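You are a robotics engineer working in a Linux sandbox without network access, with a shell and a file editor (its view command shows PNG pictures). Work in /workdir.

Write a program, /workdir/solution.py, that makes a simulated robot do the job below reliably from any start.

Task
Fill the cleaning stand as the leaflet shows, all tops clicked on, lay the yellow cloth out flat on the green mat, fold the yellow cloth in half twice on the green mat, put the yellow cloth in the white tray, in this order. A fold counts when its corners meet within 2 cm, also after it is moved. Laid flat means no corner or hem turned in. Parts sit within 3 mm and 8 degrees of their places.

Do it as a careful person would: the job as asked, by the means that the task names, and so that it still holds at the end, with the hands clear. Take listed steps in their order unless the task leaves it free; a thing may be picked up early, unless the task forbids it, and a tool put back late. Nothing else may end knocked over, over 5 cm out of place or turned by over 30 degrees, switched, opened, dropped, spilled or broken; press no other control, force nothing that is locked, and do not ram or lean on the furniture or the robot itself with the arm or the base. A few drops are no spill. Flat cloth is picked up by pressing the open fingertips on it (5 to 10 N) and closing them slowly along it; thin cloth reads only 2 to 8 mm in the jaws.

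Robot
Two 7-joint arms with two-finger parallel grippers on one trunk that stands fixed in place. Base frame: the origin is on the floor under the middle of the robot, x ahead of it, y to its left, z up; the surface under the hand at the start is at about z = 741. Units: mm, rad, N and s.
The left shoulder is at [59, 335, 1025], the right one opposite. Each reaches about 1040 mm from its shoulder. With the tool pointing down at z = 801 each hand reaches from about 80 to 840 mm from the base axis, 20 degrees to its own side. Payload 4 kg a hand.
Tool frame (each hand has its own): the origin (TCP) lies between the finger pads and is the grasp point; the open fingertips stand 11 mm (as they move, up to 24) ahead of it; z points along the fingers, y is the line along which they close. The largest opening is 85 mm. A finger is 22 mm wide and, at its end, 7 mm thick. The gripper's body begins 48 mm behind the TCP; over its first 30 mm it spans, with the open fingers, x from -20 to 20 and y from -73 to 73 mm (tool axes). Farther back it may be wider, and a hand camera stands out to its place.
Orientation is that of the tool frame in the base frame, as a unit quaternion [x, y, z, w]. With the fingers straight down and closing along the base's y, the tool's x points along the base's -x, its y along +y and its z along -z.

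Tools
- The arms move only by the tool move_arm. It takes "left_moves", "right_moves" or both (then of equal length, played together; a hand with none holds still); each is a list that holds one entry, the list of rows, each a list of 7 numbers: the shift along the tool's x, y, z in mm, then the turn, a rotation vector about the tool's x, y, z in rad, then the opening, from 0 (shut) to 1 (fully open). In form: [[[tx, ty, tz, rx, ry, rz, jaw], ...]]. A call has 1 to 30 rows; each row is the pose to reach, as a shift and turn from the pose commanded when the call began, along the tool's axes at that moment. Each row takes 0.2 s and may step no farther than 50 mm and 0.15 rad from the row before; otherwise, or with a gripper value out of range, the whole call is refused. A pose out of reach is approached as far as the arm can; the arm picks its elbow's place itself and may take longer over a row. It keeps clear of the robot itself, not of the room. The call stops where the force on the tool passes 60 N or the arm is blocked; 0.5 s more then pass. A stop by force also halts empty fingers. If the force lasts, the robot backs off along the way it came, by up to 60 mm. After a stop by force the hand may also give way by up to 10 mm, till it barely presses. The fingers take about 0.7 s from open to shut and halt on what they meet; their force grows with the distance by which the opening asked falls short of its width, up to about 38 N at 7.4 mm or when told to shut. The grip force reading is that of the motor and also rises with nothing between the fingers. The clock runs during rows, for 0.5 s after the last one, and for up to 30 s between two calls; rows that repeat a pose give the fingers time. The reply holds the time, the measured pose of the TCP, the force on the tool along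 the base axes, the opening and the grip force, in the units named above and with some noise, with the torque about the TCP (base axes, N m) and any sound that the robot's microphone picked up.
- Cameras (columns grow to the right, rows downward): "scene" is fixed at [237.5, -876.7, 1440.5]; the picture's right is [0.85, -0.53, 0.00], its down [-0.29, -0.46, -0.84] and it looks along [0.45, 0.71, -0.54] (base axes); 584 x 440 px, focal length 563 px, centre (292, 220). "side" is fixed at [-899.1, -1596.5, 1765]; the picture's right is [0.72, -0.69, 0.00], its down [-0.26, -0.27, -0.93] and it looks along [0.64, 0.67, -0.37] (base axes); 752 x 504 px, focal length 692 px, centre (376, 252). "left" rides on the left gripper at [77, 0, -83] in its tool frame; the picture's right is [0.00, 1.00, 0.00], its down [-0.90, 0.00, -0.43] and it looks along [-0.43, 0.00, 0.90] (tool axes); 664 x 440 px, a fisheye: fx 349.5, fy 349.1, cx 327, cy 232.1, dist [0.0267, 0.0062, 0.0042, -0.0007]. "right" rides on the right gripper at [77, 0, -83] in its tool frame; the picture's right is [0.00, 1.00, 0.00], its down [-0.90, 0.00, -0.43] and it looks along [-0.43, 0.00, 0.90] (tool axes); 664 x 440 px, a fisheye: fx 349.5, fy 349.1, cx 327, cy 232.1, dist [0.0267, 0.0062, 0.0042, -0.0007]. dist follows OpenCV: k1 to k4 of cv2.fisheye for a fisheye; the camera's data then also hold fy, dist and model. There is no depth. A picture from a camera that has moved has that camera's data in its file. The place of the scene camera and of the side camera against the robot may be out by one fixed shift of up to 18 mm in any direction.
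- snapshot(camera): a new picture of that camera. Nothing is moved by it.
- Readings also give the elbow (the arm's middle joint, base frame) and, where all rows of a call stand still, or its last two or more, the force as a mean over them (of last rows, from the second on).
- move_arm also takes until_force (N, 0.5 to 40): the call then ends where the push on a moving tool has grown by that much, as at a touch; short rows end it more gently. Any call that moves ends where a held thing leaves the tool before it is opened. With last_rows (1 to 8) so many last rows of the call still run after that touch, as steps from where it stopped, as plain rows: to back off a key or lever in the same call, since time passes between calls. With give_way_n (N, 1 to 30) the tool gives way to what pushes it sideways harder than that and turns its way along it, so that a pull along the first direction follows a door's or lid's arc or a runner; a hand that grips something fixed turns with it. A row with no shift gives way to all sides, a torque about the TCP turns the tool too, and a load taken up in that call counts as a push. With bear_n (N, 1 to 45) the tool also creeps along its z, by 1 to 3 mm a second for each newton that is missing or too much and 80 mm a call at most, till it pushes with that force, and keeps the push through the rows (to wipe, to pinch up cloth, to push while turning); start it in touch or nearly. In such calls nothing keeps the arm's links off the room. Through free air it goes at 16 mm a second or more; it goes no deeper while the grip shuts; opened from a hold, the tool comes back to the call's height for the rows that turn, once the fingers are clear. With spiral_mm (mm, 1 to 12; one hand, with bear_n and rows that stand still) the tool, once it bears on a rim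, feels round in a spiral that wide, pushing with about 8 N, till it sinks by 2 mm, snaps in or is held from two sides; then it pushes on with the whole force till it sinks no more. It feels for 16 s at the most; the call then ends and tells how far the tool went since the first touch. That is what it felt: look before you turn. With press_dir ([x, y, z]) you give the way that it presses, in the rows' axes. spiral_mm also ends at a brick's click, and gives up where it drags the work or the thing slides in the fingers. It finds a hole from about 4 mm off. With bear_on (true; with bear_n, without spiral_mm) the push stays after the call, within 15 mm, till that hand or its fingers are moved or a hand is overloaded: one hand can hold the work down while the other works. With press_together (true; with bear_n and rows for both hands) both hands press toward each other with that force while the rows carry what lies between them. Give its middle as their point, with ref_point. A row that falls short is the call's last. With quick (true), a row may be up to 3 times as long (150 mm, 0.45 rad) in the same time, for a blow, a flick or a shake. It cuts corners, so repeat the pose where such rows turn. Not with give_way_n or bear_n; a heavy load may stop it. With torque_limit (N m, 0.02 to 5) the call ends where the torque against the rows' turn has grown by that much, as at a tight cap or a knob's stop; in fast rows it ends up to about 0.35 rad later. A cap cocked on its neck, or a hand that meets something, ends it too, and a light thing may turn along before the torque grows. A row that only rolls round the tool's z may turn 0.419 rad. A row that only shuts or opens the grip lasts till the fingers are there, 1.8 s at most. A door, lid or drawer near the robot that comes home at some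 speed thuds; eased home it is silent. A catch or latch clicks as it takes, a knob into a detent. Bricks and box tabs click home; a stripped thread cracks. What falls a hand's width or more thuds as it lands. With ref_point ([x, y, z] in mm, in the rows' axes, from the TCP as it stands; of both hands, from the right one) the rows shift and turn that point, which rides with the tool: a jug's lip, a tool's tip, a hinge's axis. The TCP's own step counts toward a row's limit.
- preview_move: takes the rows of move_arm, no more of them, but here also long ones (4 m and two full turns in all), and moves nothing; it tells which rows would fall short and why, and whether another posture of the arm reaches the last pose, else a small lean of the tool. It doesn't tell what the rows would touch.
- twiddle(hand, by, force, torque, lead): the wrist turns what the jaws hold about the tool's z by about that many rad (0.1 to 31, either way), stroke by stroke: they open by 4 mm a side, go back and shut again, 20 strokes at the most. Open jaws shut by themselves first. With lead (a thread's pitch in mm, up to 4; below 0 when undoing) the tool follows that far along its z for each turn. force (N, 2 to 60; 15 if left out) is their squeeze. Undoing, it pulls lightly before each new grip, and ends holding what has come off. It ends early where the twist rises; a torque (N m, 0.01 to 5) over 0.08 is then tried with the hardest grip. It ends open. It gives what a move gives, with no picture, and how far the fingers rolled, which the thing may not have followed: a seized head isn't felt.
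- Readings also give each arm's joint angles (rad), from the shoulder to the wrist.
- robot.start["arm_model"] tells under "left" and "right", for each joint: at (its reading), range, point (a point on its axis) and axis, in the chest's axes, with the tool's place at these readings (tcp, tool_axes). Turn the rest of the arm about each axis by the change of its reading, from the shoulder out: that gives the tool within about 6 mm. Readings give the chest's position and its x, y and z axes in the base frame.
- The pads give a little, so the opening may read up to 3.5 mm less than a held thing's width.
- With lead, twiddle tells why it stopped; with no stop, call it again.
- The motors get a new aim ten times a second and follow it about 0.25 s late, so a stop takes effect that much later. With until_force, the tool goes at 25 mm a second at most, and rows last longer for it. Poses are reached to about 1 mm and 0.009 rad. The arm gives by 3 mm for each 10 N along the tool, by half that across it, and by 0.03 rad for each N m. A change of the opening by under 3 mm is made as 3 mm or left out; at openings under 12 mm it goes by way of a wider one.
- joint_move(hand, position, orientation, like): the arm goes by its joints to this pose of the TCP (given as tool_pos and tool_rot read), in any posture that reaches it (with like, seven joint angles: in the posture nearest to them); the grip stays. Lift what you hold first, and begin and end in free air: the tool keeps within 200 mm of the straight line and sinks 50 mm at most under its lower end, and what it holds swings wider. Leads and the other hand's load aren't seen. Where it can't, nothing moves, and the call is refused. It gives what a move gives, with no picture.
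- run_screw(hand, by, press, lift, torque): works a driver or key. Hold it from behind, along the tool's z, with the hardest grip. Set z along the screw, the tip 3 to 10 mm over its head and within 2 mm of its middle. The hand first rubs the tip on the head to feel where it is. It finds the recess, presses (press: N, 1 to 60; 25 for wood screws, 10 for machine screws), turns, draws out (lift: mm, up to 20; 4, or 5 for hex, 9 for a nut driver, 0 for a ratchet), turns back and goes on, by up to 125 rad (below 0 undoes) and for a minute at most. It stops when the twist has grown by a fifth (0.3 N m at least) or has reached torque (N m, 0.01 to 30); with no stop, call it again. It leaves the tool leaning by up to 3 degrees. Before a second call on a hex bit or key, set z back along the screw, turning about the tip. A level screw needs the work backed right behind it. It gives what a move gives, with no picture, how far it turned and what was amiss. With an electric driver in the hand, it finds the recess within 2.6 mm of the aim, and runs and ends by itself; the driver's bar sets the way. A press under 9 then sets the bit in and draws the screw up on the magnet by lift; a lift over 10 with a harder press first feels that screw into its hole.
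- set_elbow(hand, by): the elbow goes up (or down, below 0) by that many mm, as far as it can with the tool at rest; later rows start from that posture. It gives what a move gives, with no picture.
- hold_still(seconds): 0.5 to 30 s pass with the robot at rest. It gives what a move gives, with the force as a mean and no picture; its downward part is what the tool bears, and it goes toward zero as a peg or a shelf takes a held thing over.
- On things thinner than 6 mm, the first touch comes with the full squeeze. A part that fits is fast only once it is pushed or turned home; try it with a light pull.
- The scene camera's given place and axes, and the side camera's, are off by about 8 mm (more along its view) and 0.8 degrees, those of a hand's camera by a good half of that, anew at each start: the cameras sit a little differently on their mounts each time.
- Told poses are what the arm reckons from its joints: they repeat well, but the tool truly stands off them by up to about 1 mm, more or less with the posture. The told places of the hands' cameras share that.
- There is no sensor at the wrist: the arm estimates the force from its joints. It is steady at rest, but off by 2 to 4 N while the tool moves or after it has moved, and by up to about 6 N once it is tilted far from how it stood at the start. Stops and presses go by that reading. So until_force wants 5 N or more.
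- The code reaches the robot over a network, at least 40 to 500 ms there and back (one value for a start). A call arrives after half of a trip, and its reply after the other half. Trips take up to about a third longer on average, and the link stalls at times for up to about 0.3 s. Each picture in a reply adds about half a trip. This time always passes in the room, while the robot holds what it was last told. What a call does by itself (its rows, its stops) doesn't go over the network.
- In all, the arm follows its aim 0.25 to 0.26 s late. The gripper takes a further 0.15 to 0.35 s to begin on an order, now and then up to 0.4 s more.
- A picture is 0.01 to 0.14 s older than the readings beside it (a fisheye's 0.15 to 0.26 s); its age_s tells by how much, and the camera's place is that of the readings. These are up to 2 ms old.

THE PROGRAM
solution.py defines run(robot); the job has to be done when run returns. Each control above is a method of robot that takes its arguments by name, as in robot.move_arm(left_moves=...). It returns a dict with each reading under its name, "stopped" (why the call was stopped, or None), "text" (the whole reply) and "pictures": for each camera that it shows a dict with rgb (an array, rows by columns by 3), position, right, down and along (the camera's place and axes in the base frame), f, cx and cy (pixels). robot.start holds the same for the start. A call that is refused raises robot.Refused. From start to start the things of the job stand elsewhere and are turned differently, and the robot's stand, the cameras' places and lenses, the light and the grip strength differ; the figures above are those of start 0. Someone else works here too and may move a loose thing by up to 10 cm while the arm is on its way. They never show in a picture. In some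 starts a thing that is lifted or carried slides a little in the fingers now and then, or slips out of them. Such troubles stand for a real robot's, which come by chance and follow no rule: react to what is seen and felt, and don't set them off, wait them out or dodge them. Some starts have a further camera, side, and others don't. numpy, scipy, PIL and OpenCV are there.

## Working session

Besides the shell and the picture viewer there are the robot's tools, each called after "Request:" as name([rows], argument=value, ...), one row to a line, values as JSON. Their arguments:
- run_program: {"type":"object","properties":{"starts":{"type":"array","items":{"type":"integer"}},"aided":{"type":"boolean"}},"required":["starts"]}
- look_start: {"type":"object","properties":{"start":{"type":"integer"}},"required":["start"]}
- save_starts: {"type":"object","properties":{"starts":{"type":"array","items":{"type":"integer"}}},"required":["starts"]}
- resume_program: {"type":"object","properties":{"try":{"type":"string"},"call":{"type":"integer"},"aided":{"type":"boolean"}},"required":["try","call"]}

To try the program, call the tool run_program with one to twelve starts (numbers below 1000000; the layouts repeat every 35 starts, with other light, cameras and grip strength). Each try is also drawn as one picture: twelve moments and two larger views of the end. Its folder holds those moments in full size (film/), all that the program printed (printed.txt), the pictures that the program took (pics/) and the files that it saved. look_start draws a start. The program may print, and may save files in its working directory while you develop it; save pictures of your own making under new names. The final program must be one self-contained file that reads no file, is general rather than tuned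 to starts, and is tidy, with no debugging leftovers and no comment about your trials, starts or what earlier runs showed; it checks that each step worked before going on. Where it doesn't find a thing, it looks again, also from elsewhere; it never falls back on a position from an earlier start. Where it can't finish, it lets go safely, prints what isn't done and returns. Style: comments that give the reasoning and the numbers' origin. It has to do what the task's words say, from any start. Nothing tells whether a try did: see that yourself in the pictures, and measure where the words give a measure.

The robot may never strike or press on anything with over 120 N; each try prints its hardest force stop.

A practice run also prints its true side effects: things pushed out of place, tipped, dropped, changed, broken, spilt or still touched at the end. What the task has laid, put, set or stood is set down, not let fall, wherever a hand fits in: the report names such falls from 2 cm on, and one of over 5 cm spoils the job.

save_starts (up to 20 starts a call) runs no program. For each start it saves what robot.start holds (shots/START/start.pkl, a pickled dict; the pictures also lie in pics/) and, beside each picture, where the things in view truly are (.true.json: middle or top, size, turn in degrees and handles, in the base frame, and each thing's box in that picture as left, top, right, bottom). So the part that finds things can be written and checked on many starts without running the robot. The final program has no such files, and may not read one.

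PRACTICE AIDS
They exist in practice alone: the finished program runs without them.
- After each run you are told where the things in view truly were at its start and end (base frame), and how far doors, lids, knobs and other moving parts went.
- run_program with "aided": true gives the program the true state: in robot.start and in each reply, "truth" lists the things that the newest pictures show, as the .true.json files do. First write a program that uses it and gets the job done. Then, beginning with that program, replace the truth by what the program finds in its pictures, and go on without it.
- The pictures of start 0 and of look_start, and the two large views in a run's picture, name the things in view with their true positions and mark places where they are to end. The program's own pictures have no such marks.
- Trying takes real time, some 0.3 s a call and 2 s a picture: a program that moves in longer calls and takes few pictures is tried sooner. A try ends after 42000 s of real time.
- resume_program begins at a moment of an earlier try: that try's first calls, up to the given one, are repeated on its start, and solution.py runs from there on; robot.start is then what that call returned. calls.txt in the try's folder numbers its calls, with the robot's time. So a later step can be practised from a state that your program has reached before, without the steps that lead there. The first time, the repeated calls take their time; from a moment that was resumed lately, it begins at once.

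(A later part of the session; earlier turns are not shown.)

```bash
cd /workdir && cat dev/src/00_head.py dev/src/05_gripper.py dev/src/10_cam.py dev/src/20_arm.py
```

```text
"""Fill the cleaning stand, then spread, fold and put away the yellow cloth."""
import itertools

import cv2
import numpy as np
from scipy import ndimage
from scipy.optimize import least_squares
from scipy.spatial.transform import Rotation

HANDS = ("left", "right")
UP = np.array([0.0, 0.0, 1.0])
FULL_OPENING = 85.0


class Trouble(Exception):
    """A step did not go as planned; whoever catches this looks again and retries."""


# ---------------------------------------------------------------- geometry

def norm(v):
    return float(np.linalg.norm(v))


def unit(v):
    v = np.asarray(v, float)
    return v / np.maximum(np.linalg.norm(v, axis=-1, keepdims=True), 1e-9)


def wrap(angle):
    return (angle + np.pi) % (2 * np.pi) - np.pi


def heading(angle):
    return np.array([np.cos(angle), np.sin(angle), 0.0])


def bearing(v):
    return float(np.arctan2(v[1], v[0]))


def at_height(p, z):
    return np.array([p[0], p[1], z], float)


def turn(rotvec):
    return cv2.Rodrigues(np.asarray(rotvec, float))[0]


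def rotvec_of(rot):
    return Rotation.from_matrix(rot).as_rotvec()


def swing(a, b):
    """Rotation vector of the shortest turn that takes unit vector a to b."""
    axis = np.cross(a, b)
    return unit(axis) * np.arctan2(norm(axis), np.dot(a, b))


def tool_rot(yaw, lean=(0.0, 0.0, 0.0)):
    """Fingers down with the camera's side toward `yaw`, then tipped so that the
    fingers point toward the level vector `lean` by its length in rad."""
    x = heading(yaw)
    return turn(np.cross(lean, UP)) @ np.column_stack([x, np.cross(x, UP), -UP])


def pitched(yaw, pitch):
    """The tool tipped about the line along which it closes; above 0 the camera rises."""
    return tool_rot(yaw, pitch * heading(yaw))


def yaw_and_lean(rot):
    """The inverse of tool_rot."""
    tip = swing(-UP, rot[:, 2])
    return bearing(turn(-tip) @ rot[:, 0]), np.cross(UP, tip)



# ---------------------------------------------------------------- the gripper's shape

HAND_CAMERA = np.array([77.0, 0.0, -83.0])


def tip_ahead(opening):
    """How far the fingertips stand ahead of the TCP. The fingers swing on 57 mm links,
    which gives the stated 24 mm when nearly shut and 11 mm when wide open."""
    return 24 - 57.15 + np.sqrt(57.15 ** 2 - (opening / 2 - 5.8) ** 2)


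def finger_boxes(opening):
    """Boxes (lowest and highest corner, tool axes) round both pads, knuckles and links."""
    half, tip = opening / 2, tip_ahead(opening)
    one = np.array([[[-11, half, tip - 40], [11, half + 12, tip]],
                    [[-14, half, tip - 62], [14, half + 31, tip - 37]],
                    [[-20, 10, -100], [20, 62 + 0.3 * half, tip - 55]]])
    return np.vstack([one, np.sort(one * [1, -1, 1], axis=1)])


# The rest of the hand, measured with the other hand's camera: its body and wrist, the box
# on its back, the camera, and the module above the camera.
HAND_BOXES = np.array([[[-40, -40, -200], [40, 40, -95]], [[-48, -48, -330], [48, 48, -200]],
                       [[-55, -22, -120], [-30, 22, -84]], [[20, -17, -114], [98, 17, -82]],
                       [[30, -48, -168], [80, 48, -140]], [[-20, -35, -100], [20, 35, -48]]], float)


def box_corners(boxes):
    return np.array([list(itertools.product(*box.T)) for box in boxes])


def gap_to_boxes(points, boxes):
    """The least distance from any of the points to any of the boxes; below 0 inside."""
    beyond = np.maximum(boxes[:, 0] - points[:, None], points[:, None] - boxes[:, 1])
    gaps = np.linalg.norm(np.maximum(beyond, 0), axis=2) + np.minimum(beyond.max(axis=2), 0)
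    return float(gaps.min(initial=np.inf))

# ---------------------------------------------------------------- pictures

class View:
    """A hand camera's picture and the fisheye projection that goes with it."""

    def __init__(self, picture, hand, tool_pose, opening, mount):
        self.hand, self.opening = hand, opening
        self.tool_pos, self.tool_rot = tool_pose
        self.rgb = np.ascontiguousarray(picture["rgb"], np.uint8)
        self.told_focal = np.array([picture["f"], picture.get("fy", picture["f"])], float)
        self.centre = np.array([picture["cx"], picture["cy"]], float)
        self.told_pos = np.array(picture["position"], float)
        self.told_rot = np.column_stack([picture[k] for k in ("right", "down", "along")])
        # Radius in the picture (in focal lengths) against the angle off the axis.
        self.angles = np.linspace(0.0, 1.55, 400)
        if picture.get("model") == "fisheye":
            self.radii = self.angles * np.polyval([*picture["dist"][::-1], 1.0], self.angles ** 2)
        else:
            self.radii = np.tan(self.angles)
        self.remount(mount)
        # Bench and walls are grey, so the near-grey pixels give brightness and colour cast.
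        raw = self.rgb.astype(np.float32)
        few = raw[::4, ::4].reshape(-1, 3)
        grey = few[(few.min(1) > 0.78 * few.max(1)) & (few.max(1) > 60)]
        self.colour = raw / (np.median(grey, axis=0) if len(grey) > 300 else np.float32(150))
        hsv = cv2.cvtColor(cv2.GaussianBlur(self.colour, (0, 0), 0.7), cv2.COLOR_RGB2HSV)
        self.hue, self.saturation, self.value = cv2.split(hsv)
        self.paint_maps = {}

    def hued(self, low, high, saturation, value=0.2):
        """Pixels with a hue from low to high (degrees, may pass 360)."""
        return (((self.hue - low) % 360 < high - low) & (self.saturation > saturation)
                & (self.value > value))

    def remount(self, mount):
        """Correct the told data: shift and turn in camera axes, then focal length."""
        self.pos = self.told_pos + self.told_rot @ mount[:3]
        self.rot = self.told_rot @ turn(mount[3:6])
        self.focal = self.told_focal * (1 + mount[6])

    def project_tool(self, points):
        return self.project(self.tool_pos + np.asarray(points, float) @ self.tool_rot.T)

    def project(self, points):
        local = (np.asarray(points, float) - self.pos) @ self.rot
        off_axis = np.maximum(np.hypot(local[..., 0], local[..., 1]), 1e-9)
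        radius = np.interp(np.arctan2(off_axis, local[..., 2]), self.angles, self.radii)
        return local[..., :2] * (radius / off_axis)[..., None] * self.focal + self.centre

    def rays(self, pixels):
        flat = (np.asarray(pixels, float) - self.centre) / self.focal
        angle = np.interp(np.linalg.norm(flat, axis=-1), self.radii, self.angles)[..., None]
        return np.concatenate([unit(flat) * np.sin(angle), np.cos(angle)], -1) @ self.rot.T

    def on_plane(self, pixels, z):
        rays = self.rays(pixels)
        return self.pos + rays * ((z - self.pos[2]) / np.minimum(rays[..., 2:], -1e-3))

    def inside(self, pixels, margin=0):
        rows, columns = self.rgb.shape[:2]
        u, v = pixels[..., 0], pixels[..., 1]
        return (u >= margin) & (v >= margin) & (u <= columns - 1 - margin) & (v <= rows - 1 - margin)

    def covered_by(self, clouds, margin=2):
        """The pixels that the convex hulls of these point clouds hide."""
        mask = np.zeros(self.rgb.shape[:2], np.uint8)
        for cloud in clouds:
            cv2.fillConvexPoly(mask, cv2.convexHull(np.rint(self.project(cloud)).astype(np.int32)), 1)
        return cv2.dilate(mask, disc(margin)) > 0

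    def own_fingers(self):
        return self.covered_by(self.tool_pos + box_corners(finger_boxes(self.opening)) @ self.tool_rot.T)


def disc(radius):
    return cv2.getStructuringElement(cv2.MORPH_ELLIPSE, (2 * radius + 1, 2 * radius + 1))


def sample(image, pixels):
    """Bilinear values of an image at an array of (column, row) places."""
    pixels = np.asarray(pixels, np.float32)
    grid = pixels if pixels.ndim == 3 else pixels.reshape(1, -1, 2)
    values = cv2.remap(image, grid, None, cv2.INTER_LINEAR, borderMode=cv2.BORDER_REPLICATE)
    return values.reshape(pixels.shape[:-1] + image.shape[2:])


def blobs(mask, least=1):
    """Masks of the connected regions of at least that many pixels, largest first."""
    count, labels, stats, _ = cv2.connectedComponentsWithStats(mask.astype(np.uint8))
    order = sorted(range(1, count), key=lambda k: -stats[k, cv2.CC_STAT_AREA])
    return [labels == k for k in order if stats[k, cv2.CC_STAT_AREA] >= least]


def outline(mask):
    contours = cv2.findContours(mask.astype(np.uint8), cv2.RETR_EXTERNAL, cv2.CHAIN_APPROX_NONE)[0]
    return max(contours, key=cv2.contourArea)[:, 0].astype(float)


def peak_offsets(strength, offsets):
    """Place and height of each row's highest value, refined by a parabola."""
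    best = np.argmax(strength[:, 1:-1], axis=1) + 1
    before, top, after = (strength[np.arange(len(best)), best + k] for k in (-1, 0, 1))
    fine = np.clip(0.5 * (before - after) / np.minimum(before - 2 * top + after, -1e-9), -1, 1)
    return offsets[best] + fine * (offsets[1] - offsets[0]), top


# ---------------------------------------------------------------- arms

class Arm:
    """Kinematics of one arm, from robot.start["arm_model"]."""

    def __init__(self, start, hand):
        model = start["arm_model"][hand]
        origin, axes = np.array(start["chest position"]), np.array(start["chest axes"])
        self.zero = np.array(model["at"])
        self.limits = np.array(model["range"])
        self.points = origin + np.array(model["point"]) @ axes
        self.axes = unit(np.array(model["axis"]) @ axes)
        self.tcp = origin + np.array(model["tcp"]) @ axes
        self.tool = Rotation.from_matrix((np.array(model["tool_axes"]) @ axes).T).as_matrix()
        self.shoulder, elbow, wrist = self.points[[1, 3, 5]]
        self.span = norm(elbow - self.shoulder) + norm(wrist - elbow)
        self.hand_length = norm(self.tcp - wrist)

    def forward(self, joints):
        """TCP, tool axes, and a point on and the direction of every joint's axis."""
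        rot, shift, points, axes = np.eye(3), np.zeros(3), [], []
        for point, axis, angle in zip(self.points, self.axes, joints - self.zero):
            points.append(rot @ point + shift)
            axes.append(rot @ axis)
            step = turn(axis * angle)
            shift, rot = shift + rot @ (point - step @ point), rot @ step
        return rot @ self.tcp + shift, rot @ self.tool, np.array(points), np.array(axes)

    def follow(self, joints, pos, rot, elbow_y=None, rounds=3):
        """Joint angles at a nearby pose, by least joint motion as the robot picks them;
        with elbow_y, the one posture that has the elbow at that y."""
        for _ in range(rounds):
            tcp, tool, points, axes = self.forward(joints)
            jacobian = np.vstack([np.cross(axes, tcp - points).T / 1000, axes.T])
            error = np.r_[(pos - tcp) / 1000, cv2.Rodrigues(rot @ tool.T)[0].ravel()]
            if elbow_y is not None:
                sway = np.cross(axes, points[3] - points)[:, 1] * (np.arange(7) < 3) / 1000
                jacobian = np.vstack([jacobian, sway])
                error = np.r_[error, np.clip(elbow_y - points[3, 1], -20, 20) / 1000]
            damped = jacobian @ jacobian.T + 1e-5 * np.eye(len(error))
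            step = jacobian.T @ np.linalg.solve(damped, error)
            joints = joints + step * min(1.0, 0.5 / max(np.abs(step).max(), 1e-9))
        return joints

    def posture(self, pos, rot, elbow_y):
        """Joint angles for any pose, elbow up: followed from a plain posture with the fingers down."""
        joints = np.array([0.0, 0.6, 0.0, 1.3, 0.0, 1.24, 0.0])
        plain = self.forward(joints)[:2]
        for share in np.linspace(0, 1, 20):
            joints = self.follow(joints, *self.between(plain, (pos, rot), share), elbow_y)
        return joints

    def give(self, joints, force):
        """How far a force on the TCP bends the arm. These joint stiffnesses (N mm per rad)
        match the stated 3 mm for 10 N, and show that it bends outward as well as up."""
        tcp, _, points, axes = self.forward(joints)
        levers = np.cross(axes, tcp - points)
        return levers.T @ (levers @ force / np.repeat([1.8e6, 5e5], [4, 3]))

    def wrist(self, pos, rot):
        return pos - self.hand_length * rot[:, 2]

    def spare_reach(self, pos, rot):
        """How much farther from the shoulder the wrist could be."""
        return self.span - norm(self.wrist(pos, rot) - self.shoulder)

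    def within_reach(self, pos, rot):
        """The position, drawn in toward the shoulder at the same height if it is too far."""
        pos = np.array(pos, float)
        for _ in range(4):
            pos += heading(self.outward(self.wrist(pos, rot))) * min(self.spare_reach(pos, rot) - 20, 0)
        return pos

    def outward(self, pos):
        return bearing(pos - self.shoulder)

    def between(self, start, end, share):
        """The pose that share of the way from one pose to another. The wrist's stop lies
        where the camera faces the shoulder, so the yaw always goes round the other way."""
        numbers = []
        for pos, rot in (start, end):
            yaw, lean = yaw_and_lean(rot)
            numbers.append(np.r_[pos, self.outward(pos) + wrap(yaw - self.outward(pos)), lean])
        mixed = numbers[0] + share * (numbers[1] - numbers[0])
        return mixed[:3], tool_rot(mixed[3], mixed[4:])


class Rig:
    """The robot, moved by poses in the base frame."""

    def __init__(self, robot):
        self.robot = robot
        self.state = robot.start
        self.arms = {hand: Arm(robot.start, hand) for hand in HANDS}
        self.jaws = {hand: FULL_OPENING for hand in HANDS}
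        self.mounts = {hand: np.zeros(7) for hand in HANDS}
        self.clicks = 0
        self.wall_y = 400.0  # beside the left elbow; on the safe side until the mat is found

    def pos(self, hand):
        return np.array(self.state[hand + "_tool_pos"], float)

    def rot(self, hand):
        return Rotation.from_quat(self.state[hand + "_tool_rot"]).as_matrix()

    def pose(self, hand):
        return self.pos(hand), self.rot(hand)

    def joints(self, hand):
        return np.array(self.state[hand + "_joint angles"], float)

    def opening(self, hand):
        return self.state[hand + "_opening"]

    def force(self, hand):
        return np.array(self.state[hand + "_contact_force"], float)

    def look(self, hand):
        picture = self.robot.snapshot(camera=hand)["pictures"][hand]
        return View(picture, hand, self.pose(hand), self.opening(hand), self.mounts[hand])

    def steps(self, routes, stride):
        """Cut routes (hand: list of poses, played together) into rows of at most
        `stride` mm and 0.13 rad, which leaves room under the limit of 0.15 rad."""
        rows = {hand: [] for hand in routes}
        here = {hand: self.pose(hand) for hand in routes}
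        for leg in zip(*routes.values()):
            count = 1
            for hand, goal in zip(routes, leg):
                probe = [self.arms[hand].between(here[hand], goal, s)[1] for s in np.linspace(0, 1, 5)]
                angle = 4 * max(norm(rotvec_of(a.T @ b)) for a, b in zip(probe, probe[1:]))
                count = max(count, int(np.ceil(max(norm(goal[0] - here[hand][0]) / stride, angle / 0.13))))
            for hand, goal in zip(routes, leg):
                rows[hand] += [self.arms[hand].between(here[hand], goal, (k + 1) / count) for k in range(count)]
                here[hand] = goal
        return rows

    def send(self, rows, **options):
        """One move_arm call; rows are (shift, turn, opening in mm) in the tool's axes."""
        moves = {hand + "_moves": [[[*map(float, shift), *map(float, spin), float(np.clip(jaw / FULL_OPENING, 0, 1))]
                                    for shift, spin, jaw in own]] for hand, own in rows.items()}
        try:
            self.state = self.robot.move_arm(**moves, **options)
        except self.robot.Refused as refusal:
            raise Trouble(f"a move was refused: {refusal}") from None
        for hand, own in rows.items():
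            self.jaws[hand] = own[-1][2]
        self.clicks += any(word in str(self.state.get("heard")) for word in ("snap", "click"))
        return self.state["stopped"]

    def play(self, routes, stride=45.0, jaw=None, **options):
        """Run routes; returns why the robot stopped early, or None. Two resting rows end
        them, because pictures lag the readings and the arm takes that long to settle."""
        poses = {hand: own + own[-1:] * 2 for hand, own in self.steps(routes, stride).items()}
        if not self.spares_wall(poses.get("left", [])):
            raise Trouble("the left elbow would come too near the wall")
        while any(poses.values()):
            rows = {}
            for hand, own in poses.items():
                pos, rot = self.pose(hand)
                opening = self.jaws[hand] if jaw is None else jaw
                rows[hand] = [((p - pos) @ rot, rotvec_of(rot.T @ r), opening) for p, r in own[:30]]
            # A rotation vector flips over at half a turn, so a call ends before that.
            count = min(next((k for k, row in enumerate(own) if norm(row[1]) > 2.9), len(own))
                        for own in rows.values())
            stopped = self.send({hand: own[:max(count, 1)] for hand, own in rows.items()}, **options)
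            if stopped:
                return stopped
            poses = {hand: own[max(count, 1):] for hand, own in poses.items()}
        return None

    def travel(self, routes, within=3.0, **options):
        """Run routes through free air, and make sure that the hands arrive."""
        for _ in range(3):
            if stopped := self.play(routes, **options):
                raise Trouble(stopped)
            routes = {hand: own[-1:] for hand, own in routes.items()}
            miss = max(norm(self.pos(hand) - own[0][0]) for hand, own in routes.items())
            if miss < within:
                return
        if miss > max(within, 3):
            raise Trouble(f"a hand stays {miss:.0f} mm short of its aim")

    def go(self, hand, pos, rot=None, **options):
        self.travel({hand: [(np.asarray(pos, float), self.rot(hand) if rot is None else rot)]}, **options)

    def feel(self, hand, pos, rot=None, force=6.0, stride=4.0):
        """Move slowly until the push has grown by `force`; tells whether it did."""
        goal = (np.asarray(pos, float), self.rot(hand) if rot is None else rot)
        return bool(self.play({hand: [goal]}, stride, until_force=force))

    def fingers(self, hands, openings, **options):
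        """Stand still and step the fingers through openings (mm), one a row."""
        still = np.zeros(3)
        return self.send({hand: [(still, still, jaw) for jaw in openings] for hand in hands}, **options)

    def press(self, hand, force, floor):
        """Push down harder and harder, till there is a click, that force is reached or the
        TCP has sunk to the height `floor`; then ease off. The arm is a spring, so the aim
        goes on against the way that it bends or has strayed, which keeps the push straight."""
        clicks, start, jaw = self.clicks, self.pos(hand), self.jaws[hand]
        sunk = still = np.zeros(3)
        for _ in range(14):
            missing = force - self.force(hand)[2]
            if self.clicks > clicks or missing < 2 or self.pos(hand)[2] < floor:
                break
            bend = self.arms[hand].give(self.joints(hand), min(2 * missing, 16) * UP)
            step = -(bend + at_height(self.pos(hand) - start, 0)) @ self.rot(hand)
            stopped = self.send({hand: [(step * share, still, jaw) for share in (0.5, 1, 1, 1)]})
            sunk = still if stopped else sunk + step  # a stop takes the aim back by itself
            print('press', self.pos(hand) - UP * floor, self.force(hand), self.state.get('heard'), self.opening(hand), (stopped or '')[:70]) #DEV
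            if stopped:
                break
        self.send({hand: [(-sunk * share, still, jaw) for share in (0.25, 0.5, 0.75, 1, 1)]})

    def sound_posture(self, hand, pos, rot):
        """Joint angles with the elbow between shoulder and wrist, and well off the wall."""
        arm = self.arms[hand]
        midway = (arm.shoulder[1] + arm.wrist(pos, rot)[1]) / 2
        return arm.posture(pos, rot, np.clip(self.wall_y - 250, midway - 130, midway - 20))

    def can_work_at(self, hand, pos, rot):
        """Whether a pose is in reach, off the joints' stops, and with the wrist not so
        straight that small moves would swing the arm about."""
        arm = self.arms[hand]
        if arm.spare_reach(pos, rot) < 10 or abs(wrap(yaw_and_lean(rot)[0] - arm.outward(pos))) > 2.6:
            return False
        joints = self.sound_posture(hand, pos, rot)
        inside = (joints > arm.limits[:, 0] + 0.2) & (joints < arm.limits[:, 1] - [0.2, 0.2, 0.2, 0.15, 0.5, 0.08, 0.2])
        return inside.all() and joints[5] > 0.35 and norm(arm.forward(joints)[0] - pos) < 2

    def swing_to(self, hand, pos, rot, halvings=2):
        """Go by the joints, high in the air, into a sound posture; rows let the elbow drift.
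        Where the robot finds no way, it goes in shorter stages."""
        like = self.sound_posture(hand, self.arms[hand].within_reach(pos, rot), rot)
        pos, rot = self.arms[hand].forward(like)[:2]
        try:
            self.state = self.robot.joint_move(hand=hand, position=pos.tolist(), like=like.tolist(),
                                               orientation=Rotation.from_matrix(rot).as_quat().tolist())
        except self.robot.Refused:
            if halvings == 0:
                return self.go(hand, pos, rot, within=10)
            self.swing_to(hand, *self.arms[hand].between(self.pose(hand), (pos, rot), 0.5), halvings - 1)
            return self.swing_to(hand, pos, rot, halvings - 1)
        if self.state["stopped"]:
            raise Trouble(self.state["stopped"])
        self.fingers([hand], [self.jaws[hand]])  # time to settle

    def look_at(self, hand, target, distance, rot, slant=0.2):
        """A picture with the target that far away, in the part clear of the fingers;
        a slant of 0.48 would put it in the middle."""
        self.jaws[hand] = FULL_OPENING
        self.swing_to(hand, target - rot @ (distance * unit([-slant, 0, 1]) + HAND_CAMERA), rot)
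        return self.look(hand)

    def spares_wall(self, poses, margin=0.0):
        """Whether the left elbow would stay off the wall through these rows."""
        arm, joints = self.arms["left"], self.joints("left")
        limit = max(self.wall_y - 95 - margin, arm.forward(joints)[2][3, 1] + 5)  # the elbow's shell is 65 mm thick
        for pos, rot in poses:
            joints = arm.follow(joints, pos, rot)
            if arm.forward(joints)[2][3, 1] > limit:
                return False
        return True
```

```bash
cd /workdir && cat dev/src/70_clothsight.py dev/src/80_folder.py dev/src/90_main.py dev/e4.py dev/ecommon.py dev/logwrap.py dev/build.sh dev/res.sh
```

```text
# ---------------------------------------------------------------- seeing the cloth

CLOTH = 297.0  # its side when it lies relaxed; it can be pushed together by some per cent


def yellowness(view):
    """From -1 to 1, and 0 half way across the cloth's edge."""
    red, green_part, blue = cv2.split(cv2.GaussianBlur(view.colour, (0, 0), 0.7))
    return np.clip(4 * ((np.minimum(red, green_part) - blue) / (green_part + 0.03) - 0.42), -1, 1)


def across(direction):
    return np.cross(UP, direction)


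def line_through(points):
    """The best straight line: a point, its direction from first to last, and the worst miss."""
    middle = points.mean(axis=0)
    direction = np.linalg.svd(points - middle, full_matrices=False)[2][0]
    direction *= np.sign(direction @ (points[-1] - points[0]))
    return middle, direction, np.abs((points - middle) @ across(direction)).max()


class Corner:
    """Where two stretches of an outline meet; both run away from there in steps of 1 mm."""

    def __init__(self, stretches):
        (a, first, bend_a), (b, second, bend_b) = (line_through(own[8:48]) for own in stretches)
        self.edges, self.inward = (first, second), unit(first + second)
        self.angle = wrap(bearing(second) - bearing(first))
        self.point = a + first * ((b - a) @ across(second)) / min(first @ across(second), -0.3)
        self.lengths = [next((n for n in range(50, len(own), 5) if line_through(own[8:n])[2] > 3 + n / 50), len(own)) - 8
                        for own in stretches]
        self.stretches = stretches
        # Below 1 for a corner of the cloth that lies open: square, sharp, and with straight edges.
        self.flaw = max(abs(self.angle - np.pi / 2) / 0.3, norm(self.point - stretches[0][0]) / 6, bend_a / 3, bend_b / 3)


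class Patch:
    """The cloth as seen from above, in the mat's axes."""

    def __init__(self, views, mat):
        x, y = np.meshgrid(np.arange(BENCH_FRONT - 20, 460), np.arange(-620, BENCH_LEFT))
        grid = np.dstack([x, y, np.zeros_like(x)])
        yellow = seen_from_above(views, [yellowness(view) for view in views],
                                 [view.own_fingers() for view in views], mat.to_base(grid + 1.5 * UP))
        if not (found := blobs(yellow > 0, 1500)):
            raise Trouble("the yellow cloth is not in view")
        self.points = grid[ndimage.binary_fill_holes(found[0])]
        self.area, self.middle = len(self.points), self.points.mean(axis=0)
        # The outline runs anticlockwise in even steps of 1 mm.
        rim = ndimage.gaussian_filter1d(outline(found[0])[::-1], 1.0, axis=0, mode="wrap") + grid[0, 0, :2]
        walked = np.cumsum(np.linalg.norm(rim - np.roll(rim, 1, axis=0), axis=1))
        steps = np.arange(walked[-1])
        self.outline = np.column_stack([*(np.interp(steps, walked, axis) for axis in rim.T), 0 * steps])
        self.corners = sorted(map(self.corner_at, self.bends()), key=lambda corner: corner.flaw)

    def bends(self):
        """The steps at which the outline turns left sharply."""
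        ahead, behind = np.roll(self.outline, -12, axis=0) - self.outline, self.outline - np.roll(self.outline, 12, axis=0)
        turning = np.arctan2(np.cross(behind, ahead)[:, 2], np.sum(behind * ahead, axis=1))
        return np.flatnonzero((turning > 0.6) & (turning == ndimage.maximum_filter1d(turning, 31, mode="wrap")))

    def corner_at(self, step):
        reach = np.arange(min(int(CLOTH), len(self.outline) // 2))
        return Corner([self.outline[(step + way * reach) % len(self.outline)] for way in (1, -1)])

    def farthest(self, direction):
        """The corner, good or bad, that lies farthest that way."""
        return max(self.corners, key=lambda corner: corner.stretches[0][0] @ direction)

    def inward(self, point, radius=45):
        return unit(self.points[np.linalg.norm(self.points - point, axis=1) < radius].mean(axis=0) - point)

    def open_corners(self):
        return [corner for corner in self.corners if corner.flaw < 1]

    def open_edges(self):
        """Pairs of open corners, anticlockwise, with a whole edge of the cloth between them."""
        return [(a, b) for a, b in itertools.permutations(self.open_corners(), 2)
                if 0.88 * CLOTH < norm(b.point - a.point) < 1.06 * CLOTH
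                and min(a.edges[0] @ unit(b.point - a.point), b.edges[1] @ unit(a.point - b.point)) > 0.95]


# ---------------------------------------------------------------- handling the cloth

SIDES = {"left": 1, "right": -1}


class Folder:
    """Spreads, folds and puts away the cloth. Places are in the mat's axes."""

    def __init__(self, rig, mat):
        self.rig, self.mat = rig, mat

    def pose(self, tips, rot):
        """The tool's pose with the shut fingertips' lowest edge at `tips`."""
        return self.mat.to_base(tips) - tip_ahead(0) * rot[:, 2] + UP * (10 * abs(rot[2, 0]) + 7 * abs(rot[2, 1])), rot

    def tips(self, hand):
        pos, rot = self.rig.pose(hand)
        return (pos - self.pose(np.zeros(3), rot)[0]) @ self.mat.rot

    def reaching(self, hand, tips, rot):
        """That pose, with the fingers tipped away from the shoulder as far as the reach demands."""
        arm = self.rig.arms[hand]
        axis = np.cross(heading(arm.outward(self.mat.to_base(tips))), UP)
        for lean in np.arange(0, 1.2, 0.02):
            pose = self.pose(tips, turn(axis * lean) @ rot)
            if arm.spare_reach(*pose) > 25:
                break
        return pose

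    def see(self, hand, places, distance=380):
        views = [self.rig.look_at(hand, self.mat.to_base(place), distance, pitched(self.mat.yaw, 0.35), 0.36)
                 for place in places]
        return Patch(views, [view.own_fingers() for view in views], self.mat)

    def pinch(self, hand, point, inward, opening=36, pitch=0.0, shift=0.0, force=7, step=3.6):
        """The outer finger is set on `point` and gathers the cloth against the inner one."""
        rig = self.rig
        middle = point + inward * opening / 2
        out = rig.arms[hand].outward(self.mat.to_base(point))
        yaw = self.mat.yaw + SIDES[hand] * np.pi / 2 + wrap(2 * bearing(inward)) / 2
        for _ in range(20):
            if rig.arms[hand].spare_reach(*self.pose(middle + 40 * UP, pitched(yaw, pitch))) < 15:
                pitch += 0.05 * np.sign(np.cos(yaw - out))
        pos, rot = self.pose(middle, pitched(yaw, pitch))
        rig.jaws[hand] = opening
        rig.swing_to(hand, pos + 140 * UP, rot)
        rig.go(hand, pos + 15 * UP, rot)
        rig.feel(hand, pos - 12 * UP, rot, stride=4)
        rig.look(hand); z = self.tips(hand)[2] #DEV
        stroke = (self.mat.rot @ inward) @ rot * (opening - 3) / 2 * shift
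        rig.send({hand: [(stroke * share, np.zeros(3), opening * (1 - share)) for share in (0, *np.linspace(0, 1, int(opening / step) + 1), 1, 1)]},
                 bear_n=force, press_dir=(-UP @ rot).tolist())
        print('pinch', hand, point, 'yaw %.2f pitch %.2f' % (yaw, pitch), 'z %.1f' % z, self.tips(hand), rig.opening(hand), rig.force(hand)) #DEV
        rig.look(hand) #DEV

    def carry(self, paths, rots=None, stride=30):
        """Move fingertips along paths; a hand keeps its turn unless `rots` gives one for each point."""
        rig = self.rig
        routes = {hand: [self.reaching(hand, tips, rot) for tips, rot in
                         zip(path, (rots or {}).get(hand, itertools.repeat(rig.rot(hand))))] for hand, path in paths.items()}
        rig.travel(routes, within=8, stride=stride)

    def release(self, hands, opening=45):
        self.rig.fingers(hands, [15, opening])
        self.carry({hand: [self.tips(hand) + 40 * UP, self.tips(hand) + 140 * UP] for hand in hands})


# ---------------------------------------------------------------- the whole job

def park(rig, hand):
    rig.jaws[hand] = FULL_OPENING
    rig.swing_to(hand, [440, 260, 1030] if hand == "left" else [440, -400, 1030], tool_rot(0))


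def find_mat(rig):
    """Find the mat, and calibrate both hand cameras on it from several sides."""
    bench_z = 741.0  # as given; the fit finds the true height
    park(rig, "right")
    mat = rough_mat([rig.look_at("left", np.array([600, 0, bench_z]), 420, pitched(-0.6, 0.3))], bench_z)
    views = []
    for hand, side in (("left", 1), ("right", -1)):
        for distance, yaw, lean in ((370, -2.2, 0.2), (290, -1.2, 0.35), (390, 0, 0.1), (250, 0, 0.4), (330, 1.2, 0.1)):
            target = mat.centre + [-40, 50 * side, 0]
            out = rig.arms[hand].outward(target)
            views.append(rig.look_at(hand, target, distance, tool_rot(out + side * yaw, lean * heading(out))))
            mat = rough_mat(views, bench_z) if len(views) > 2 else mat
        park(rig, hand)
    mat, rig.mounts = calibrate(views, mat)
    rig.wall_y = min(mat.to_base([x, WALL, 0])[1] for x in (-450, -150))
    # The left hand does the fine work: close views of one edge pin its camera down at that range.
    edge = mat.to_base([-mat.half, 0, 0])
    for yaw in (2.0, 0.0, -2.0):
        rig.swing_to("left", edge + 170 * UP, tool_rot(rig.arms["left"].outward(edge) + yaw))
        rig.go("left", edge + 65 * UP)
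        views.append(rig.look("left"))
        rig.go("left", edge + 170 * UP, within=10)
    mat, rig.mounts = calibrate(views, mat)
    print('mat', mat.centre, np.degrees(mat.yaw), mat.half * 2, *[m * [1, 1, 1, 57, 57, 57, 100] for m in rig.mounts.values()], np.median(abs(calibrate.fit.fun))); SAVE(mat, rig.mounts) #DEV
    return mat


def main(robot):
    rig=Rig(robot); mat=find_mat(rig); F=Folder(rig,mat); V=lambda *a:np.array(a,float)
    park(rig,'left')
    P=F.see('right',[V(-95,-370,0)],330); CLOTH(mat,'heap')
    G=P.outline[np.argmax(np.linalg.norm(P.outline-P.middle,axis=1))]; d=P.inward(G)
    F.pinch('right',G+28*d,bearing(d),opening=40)
    R0=tool_rot(mat.yaw); X=-80
    F.carry({'right':[at_height(P.middle,200),V(X,-330,420),V(X,90,420)]},{'right':[rig.rot('right'),R0,R0]}); CLOTH(mat,'hang G')
    F.carry({'right':[V(X,50,340),V(X,-130,160),V(X,-300,25)]},{'right':[R0]*3}); CLOTH(mat,'laid G')
    F.release(['right']); park(rig,'right')
    P=F.see('left',[V(X,0,0)]); A=P.farthest(V(0,1,0)); d=P.inward(A); print('A',A,d)
    F.pinch('left',A+28*d,bearing(d))
    F.carry({'left':[V(X,-50,250),V(X,-170,420)]},{'left':[rig.rot('left'),R0]}); CLOTH(mat,'hang A')
    F.carry({'left':[V(X,-140,345),V(X,40,170),V(X,200,50)]},{'left':[R0]*3}); CLOTH(mat,'laid A')
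    P=F.see('right',[V(X,-130,0)],330); C=P.farthest(V(0,-1,0)); d=P.inward(C); print('C',C,d)
    near=P.outline[abs(np.linalg.norm(P.outline-C,axis=1)-80)<1.5]; Q=near[np.argmin(near[:,0])]; n=P.inward(Q,25)
    F.pinch('right',Q+14*n,bearing(Q-C))
    rr={'left':[R0]*3,'right':[rig.rot('right')]*3}
    F.carry({'left':[V(X,160,200),V(-170,150,270)],'right':[V(X,-130,200),V(-170,-150,270)]},rr); CLOTH(mat,'hang AP')
    F.carry({h:[V(-150,150*s,200),V(-50,150*s,100),V(60,150*s,15)] for h,s in SIDES.items()},rr); CLOTH(mat,'laid AP')
    F.release(HANDS); park(rig,'left'); P=F.see('right',[V(-30,0,0)]); CLOTH(mat,'free')

V=lambda *a:np.array(a,float)
def pair(F,centre,ang,w,path,pitch=0.0,stride=30):
    rig,mat=F.rig,F.mat; f=heading(ang); l=heading(ang+np.pi/2)
    F.carry({h:[centre+f*x+l*w*s+UP*z for x,z in path] for h,s in SIDES.items()},{h:[pitched(mat.yaw+ang+s*np.pi/2,pitch)]*len(path) for h,s in SIDES.items()},stride)
    print('pair',*[(F.tips(h).round(),rig.force(h),rig.opening(h)) for h in HANDS])
def done(F,label):
    rig=F.rig; rig.look('right'); rig.fingers(HANDS,[8,20,20]); rig.look('right')
    F.carry({h:[F.tips(h)+40*UP,F.tips(h)+140*UP] for h in HANDS}); park(rig,'left'); P=F.see('right',[V(-30,0,0)]); c=CLOTH(F.mat,label); print(P.area); return c*[1,1,0]

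# ---- dev logging wrapper
import pickle as _pk, time as _tm, traceback as _tb
class _Log:
    def __init__(s,robot):
        s._r=robot; s.start=robot.start; s.Refused=robot.Refused; s.log=[('start',{},s._strip(robot.start))]; s.truth={}; s._tr(robot.start)
    def _tr(s,r):
        t=r.get('truth')
        if t:
            for x in (t['things'] if isinstance(t,dict) else t): s.truth[x['name']]=x
    def _strip(s,r):
        r=dict(r); r['pictures']={c:{k:v for k,v in p.items() if k!='rgb'} for c,p in (r.get('pictures') or {}).items()}; return r
    def __getattr__(s,n):
        f=getattr(s._r,n)
        def call(**kw):
            t=_tm.time()
            try: r=f(**kw)
            except s.Refused as e:
                s.log.append((n,kw,{'refused':str(e)})); raise
            q=s._strip(r); q['real']=_tm.time()-t; s.log.append((n,kw,q)); s._tr(r); return r
        return call
_print=print
_L=[None]
def print(*a):
    with open('debug.txt','a') as f: _print('[%d|p%d]'%(len(_L[0].log)-1,sum(x[0]=='snapshot' for x in _L[0].log)) if _L[0] else '',*a,file=f)
    _last[:]=a
_last=[]
np.set_printoptions(precision=2,suppress=True,linewidth=200)
def run(robot):
    L=_Log(robot); _L[0]=L; t=_tm.time()
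    try: main(L)
    except Exception: print(_tb.format_exc()); _print(_tb.format_exc()[-120:]); _last[:]=[]
    finally:
        _pk.dump(L.log,open('log.pkl','wb')); _print('real %.0f s;'%(_tm.time()-t),' '.join(map(str,_last))[:200])
_N=dict(zip([SPRAY,BULB,GLUE,TUBE,BRUSH,SPRAY_CAP,NOZZLE,DROPPER_CAP,SWAB_CAP],['screen spray bottle','dust blower bulb','glue remover bottle','swab tube','lens brush','spray cap','blower nozzle','dropper cap','swab cap']))
def TRUE(shape):
    t=_L[0].truth.get(_N[shape]); return t and (t['centre'],t['tilt'])
def ERR(p):
    t=_L[0].truth.get(_N[p.shape] if isinstance(p,Part) else 'cleaning stand')
    if not t: return ''
    if isinstance(p,Part): return 'ERR %s tilt %.0f/%d'%(np.round(p.middle-t['centre'],1),np.degrees(np.arccos(np.clip(p.axis[2],-1,1))),t['tilt'])
    return 'ERR %s yaw %.1f'%(np.round(p.top-UP*15-t['centre'],1),np.degrees(wrap(p.yaw-np.radians(t['yaw']))))
def SAVE(mat,mo):
    _pk.dump((np.r_[mat.centre,mat.yaw,2*mat.half],mo),open('cal.pkl','wb')); print('true mat',_L[0].truth.get('green mat'))
def BAD(p):
    t=_L[0].truth.get(_N[p.shape])
    if not t: return False
    ax=UP if t['tilt']<45 else heading(np.radians(t['yaw'])) if t['tilt']<135 else -UP
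    return norm(p.middle-t['centre'])>4.5 or p.axis@ax<0.9
def CLOTH(mat,label='',snap=True):
    if snap: _L[0].snapshot(camera='scene')
    t=_L[0].truth.get('yellow cloth')
    if not t: return None
    c=mat.to_local(np.array(t['own_corners'])); print('CLOTH',label,np.round(c).astype(int).tolist(),t.get('lies_open'),'t',[x[2]['time_s'] for x in _L[0].log if 'time_s' in x[2]][-1]); return c
#!/bin/bash
# usage: build.sh [experiment.py]  (no arg: final)
cd /workdir
if [ -z "$1" ]; then cat dev/src/*.py | grep -v '#DEV' > solution.py
else cat dev/src/*.py | sed 's/^def run(robot)/def final_run(robot)/' > solution.py; cat dev/logwrap.py "$@" >> solution.py; fi
cat dev/src/*.py > dev/sol.py
python3 -m py_compile solution.py
#!/bin/bash
# res.sh RUN:START exp.py : build with that run's calibration embedded
cd /workdir; python3 - "$1" > dev/_res.py <<'P'
import sys,pickle; sys.path.insert(0,'dev')
from pics import *
t=sys.argv[1]; s=log(t)[0][2]; m,mo=pickle.load(open(rundir(t)+'/cal.pkl','rb'))
print('''
def setup(robot):
    robot.start=dict(robot.start); robot.start['arm_model']=%r; robot.log[0][2]['arm_model']=robot.start['arm_model']
    rig=Rig(robot); mat=Mat(*%r); rig.mounts={h:np.array(v) for h,v in %r.items()}
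    rig.wall_y = min(mat.to_base([x, WALL, 0])[1] for x in (-450, -150)); SAVE(mat,rig.mounts)
    for h in HANDS: rig.jaws[h]=0 if rig.opening(h)<12 else rig.opening(h)
    return rig,mat
'''%(s['arm_model'],m.tolist(),{h:v.tolist() for h,v in mo.items()}))
P
dev/build.sh dev/_res.py "${@:2}"
```

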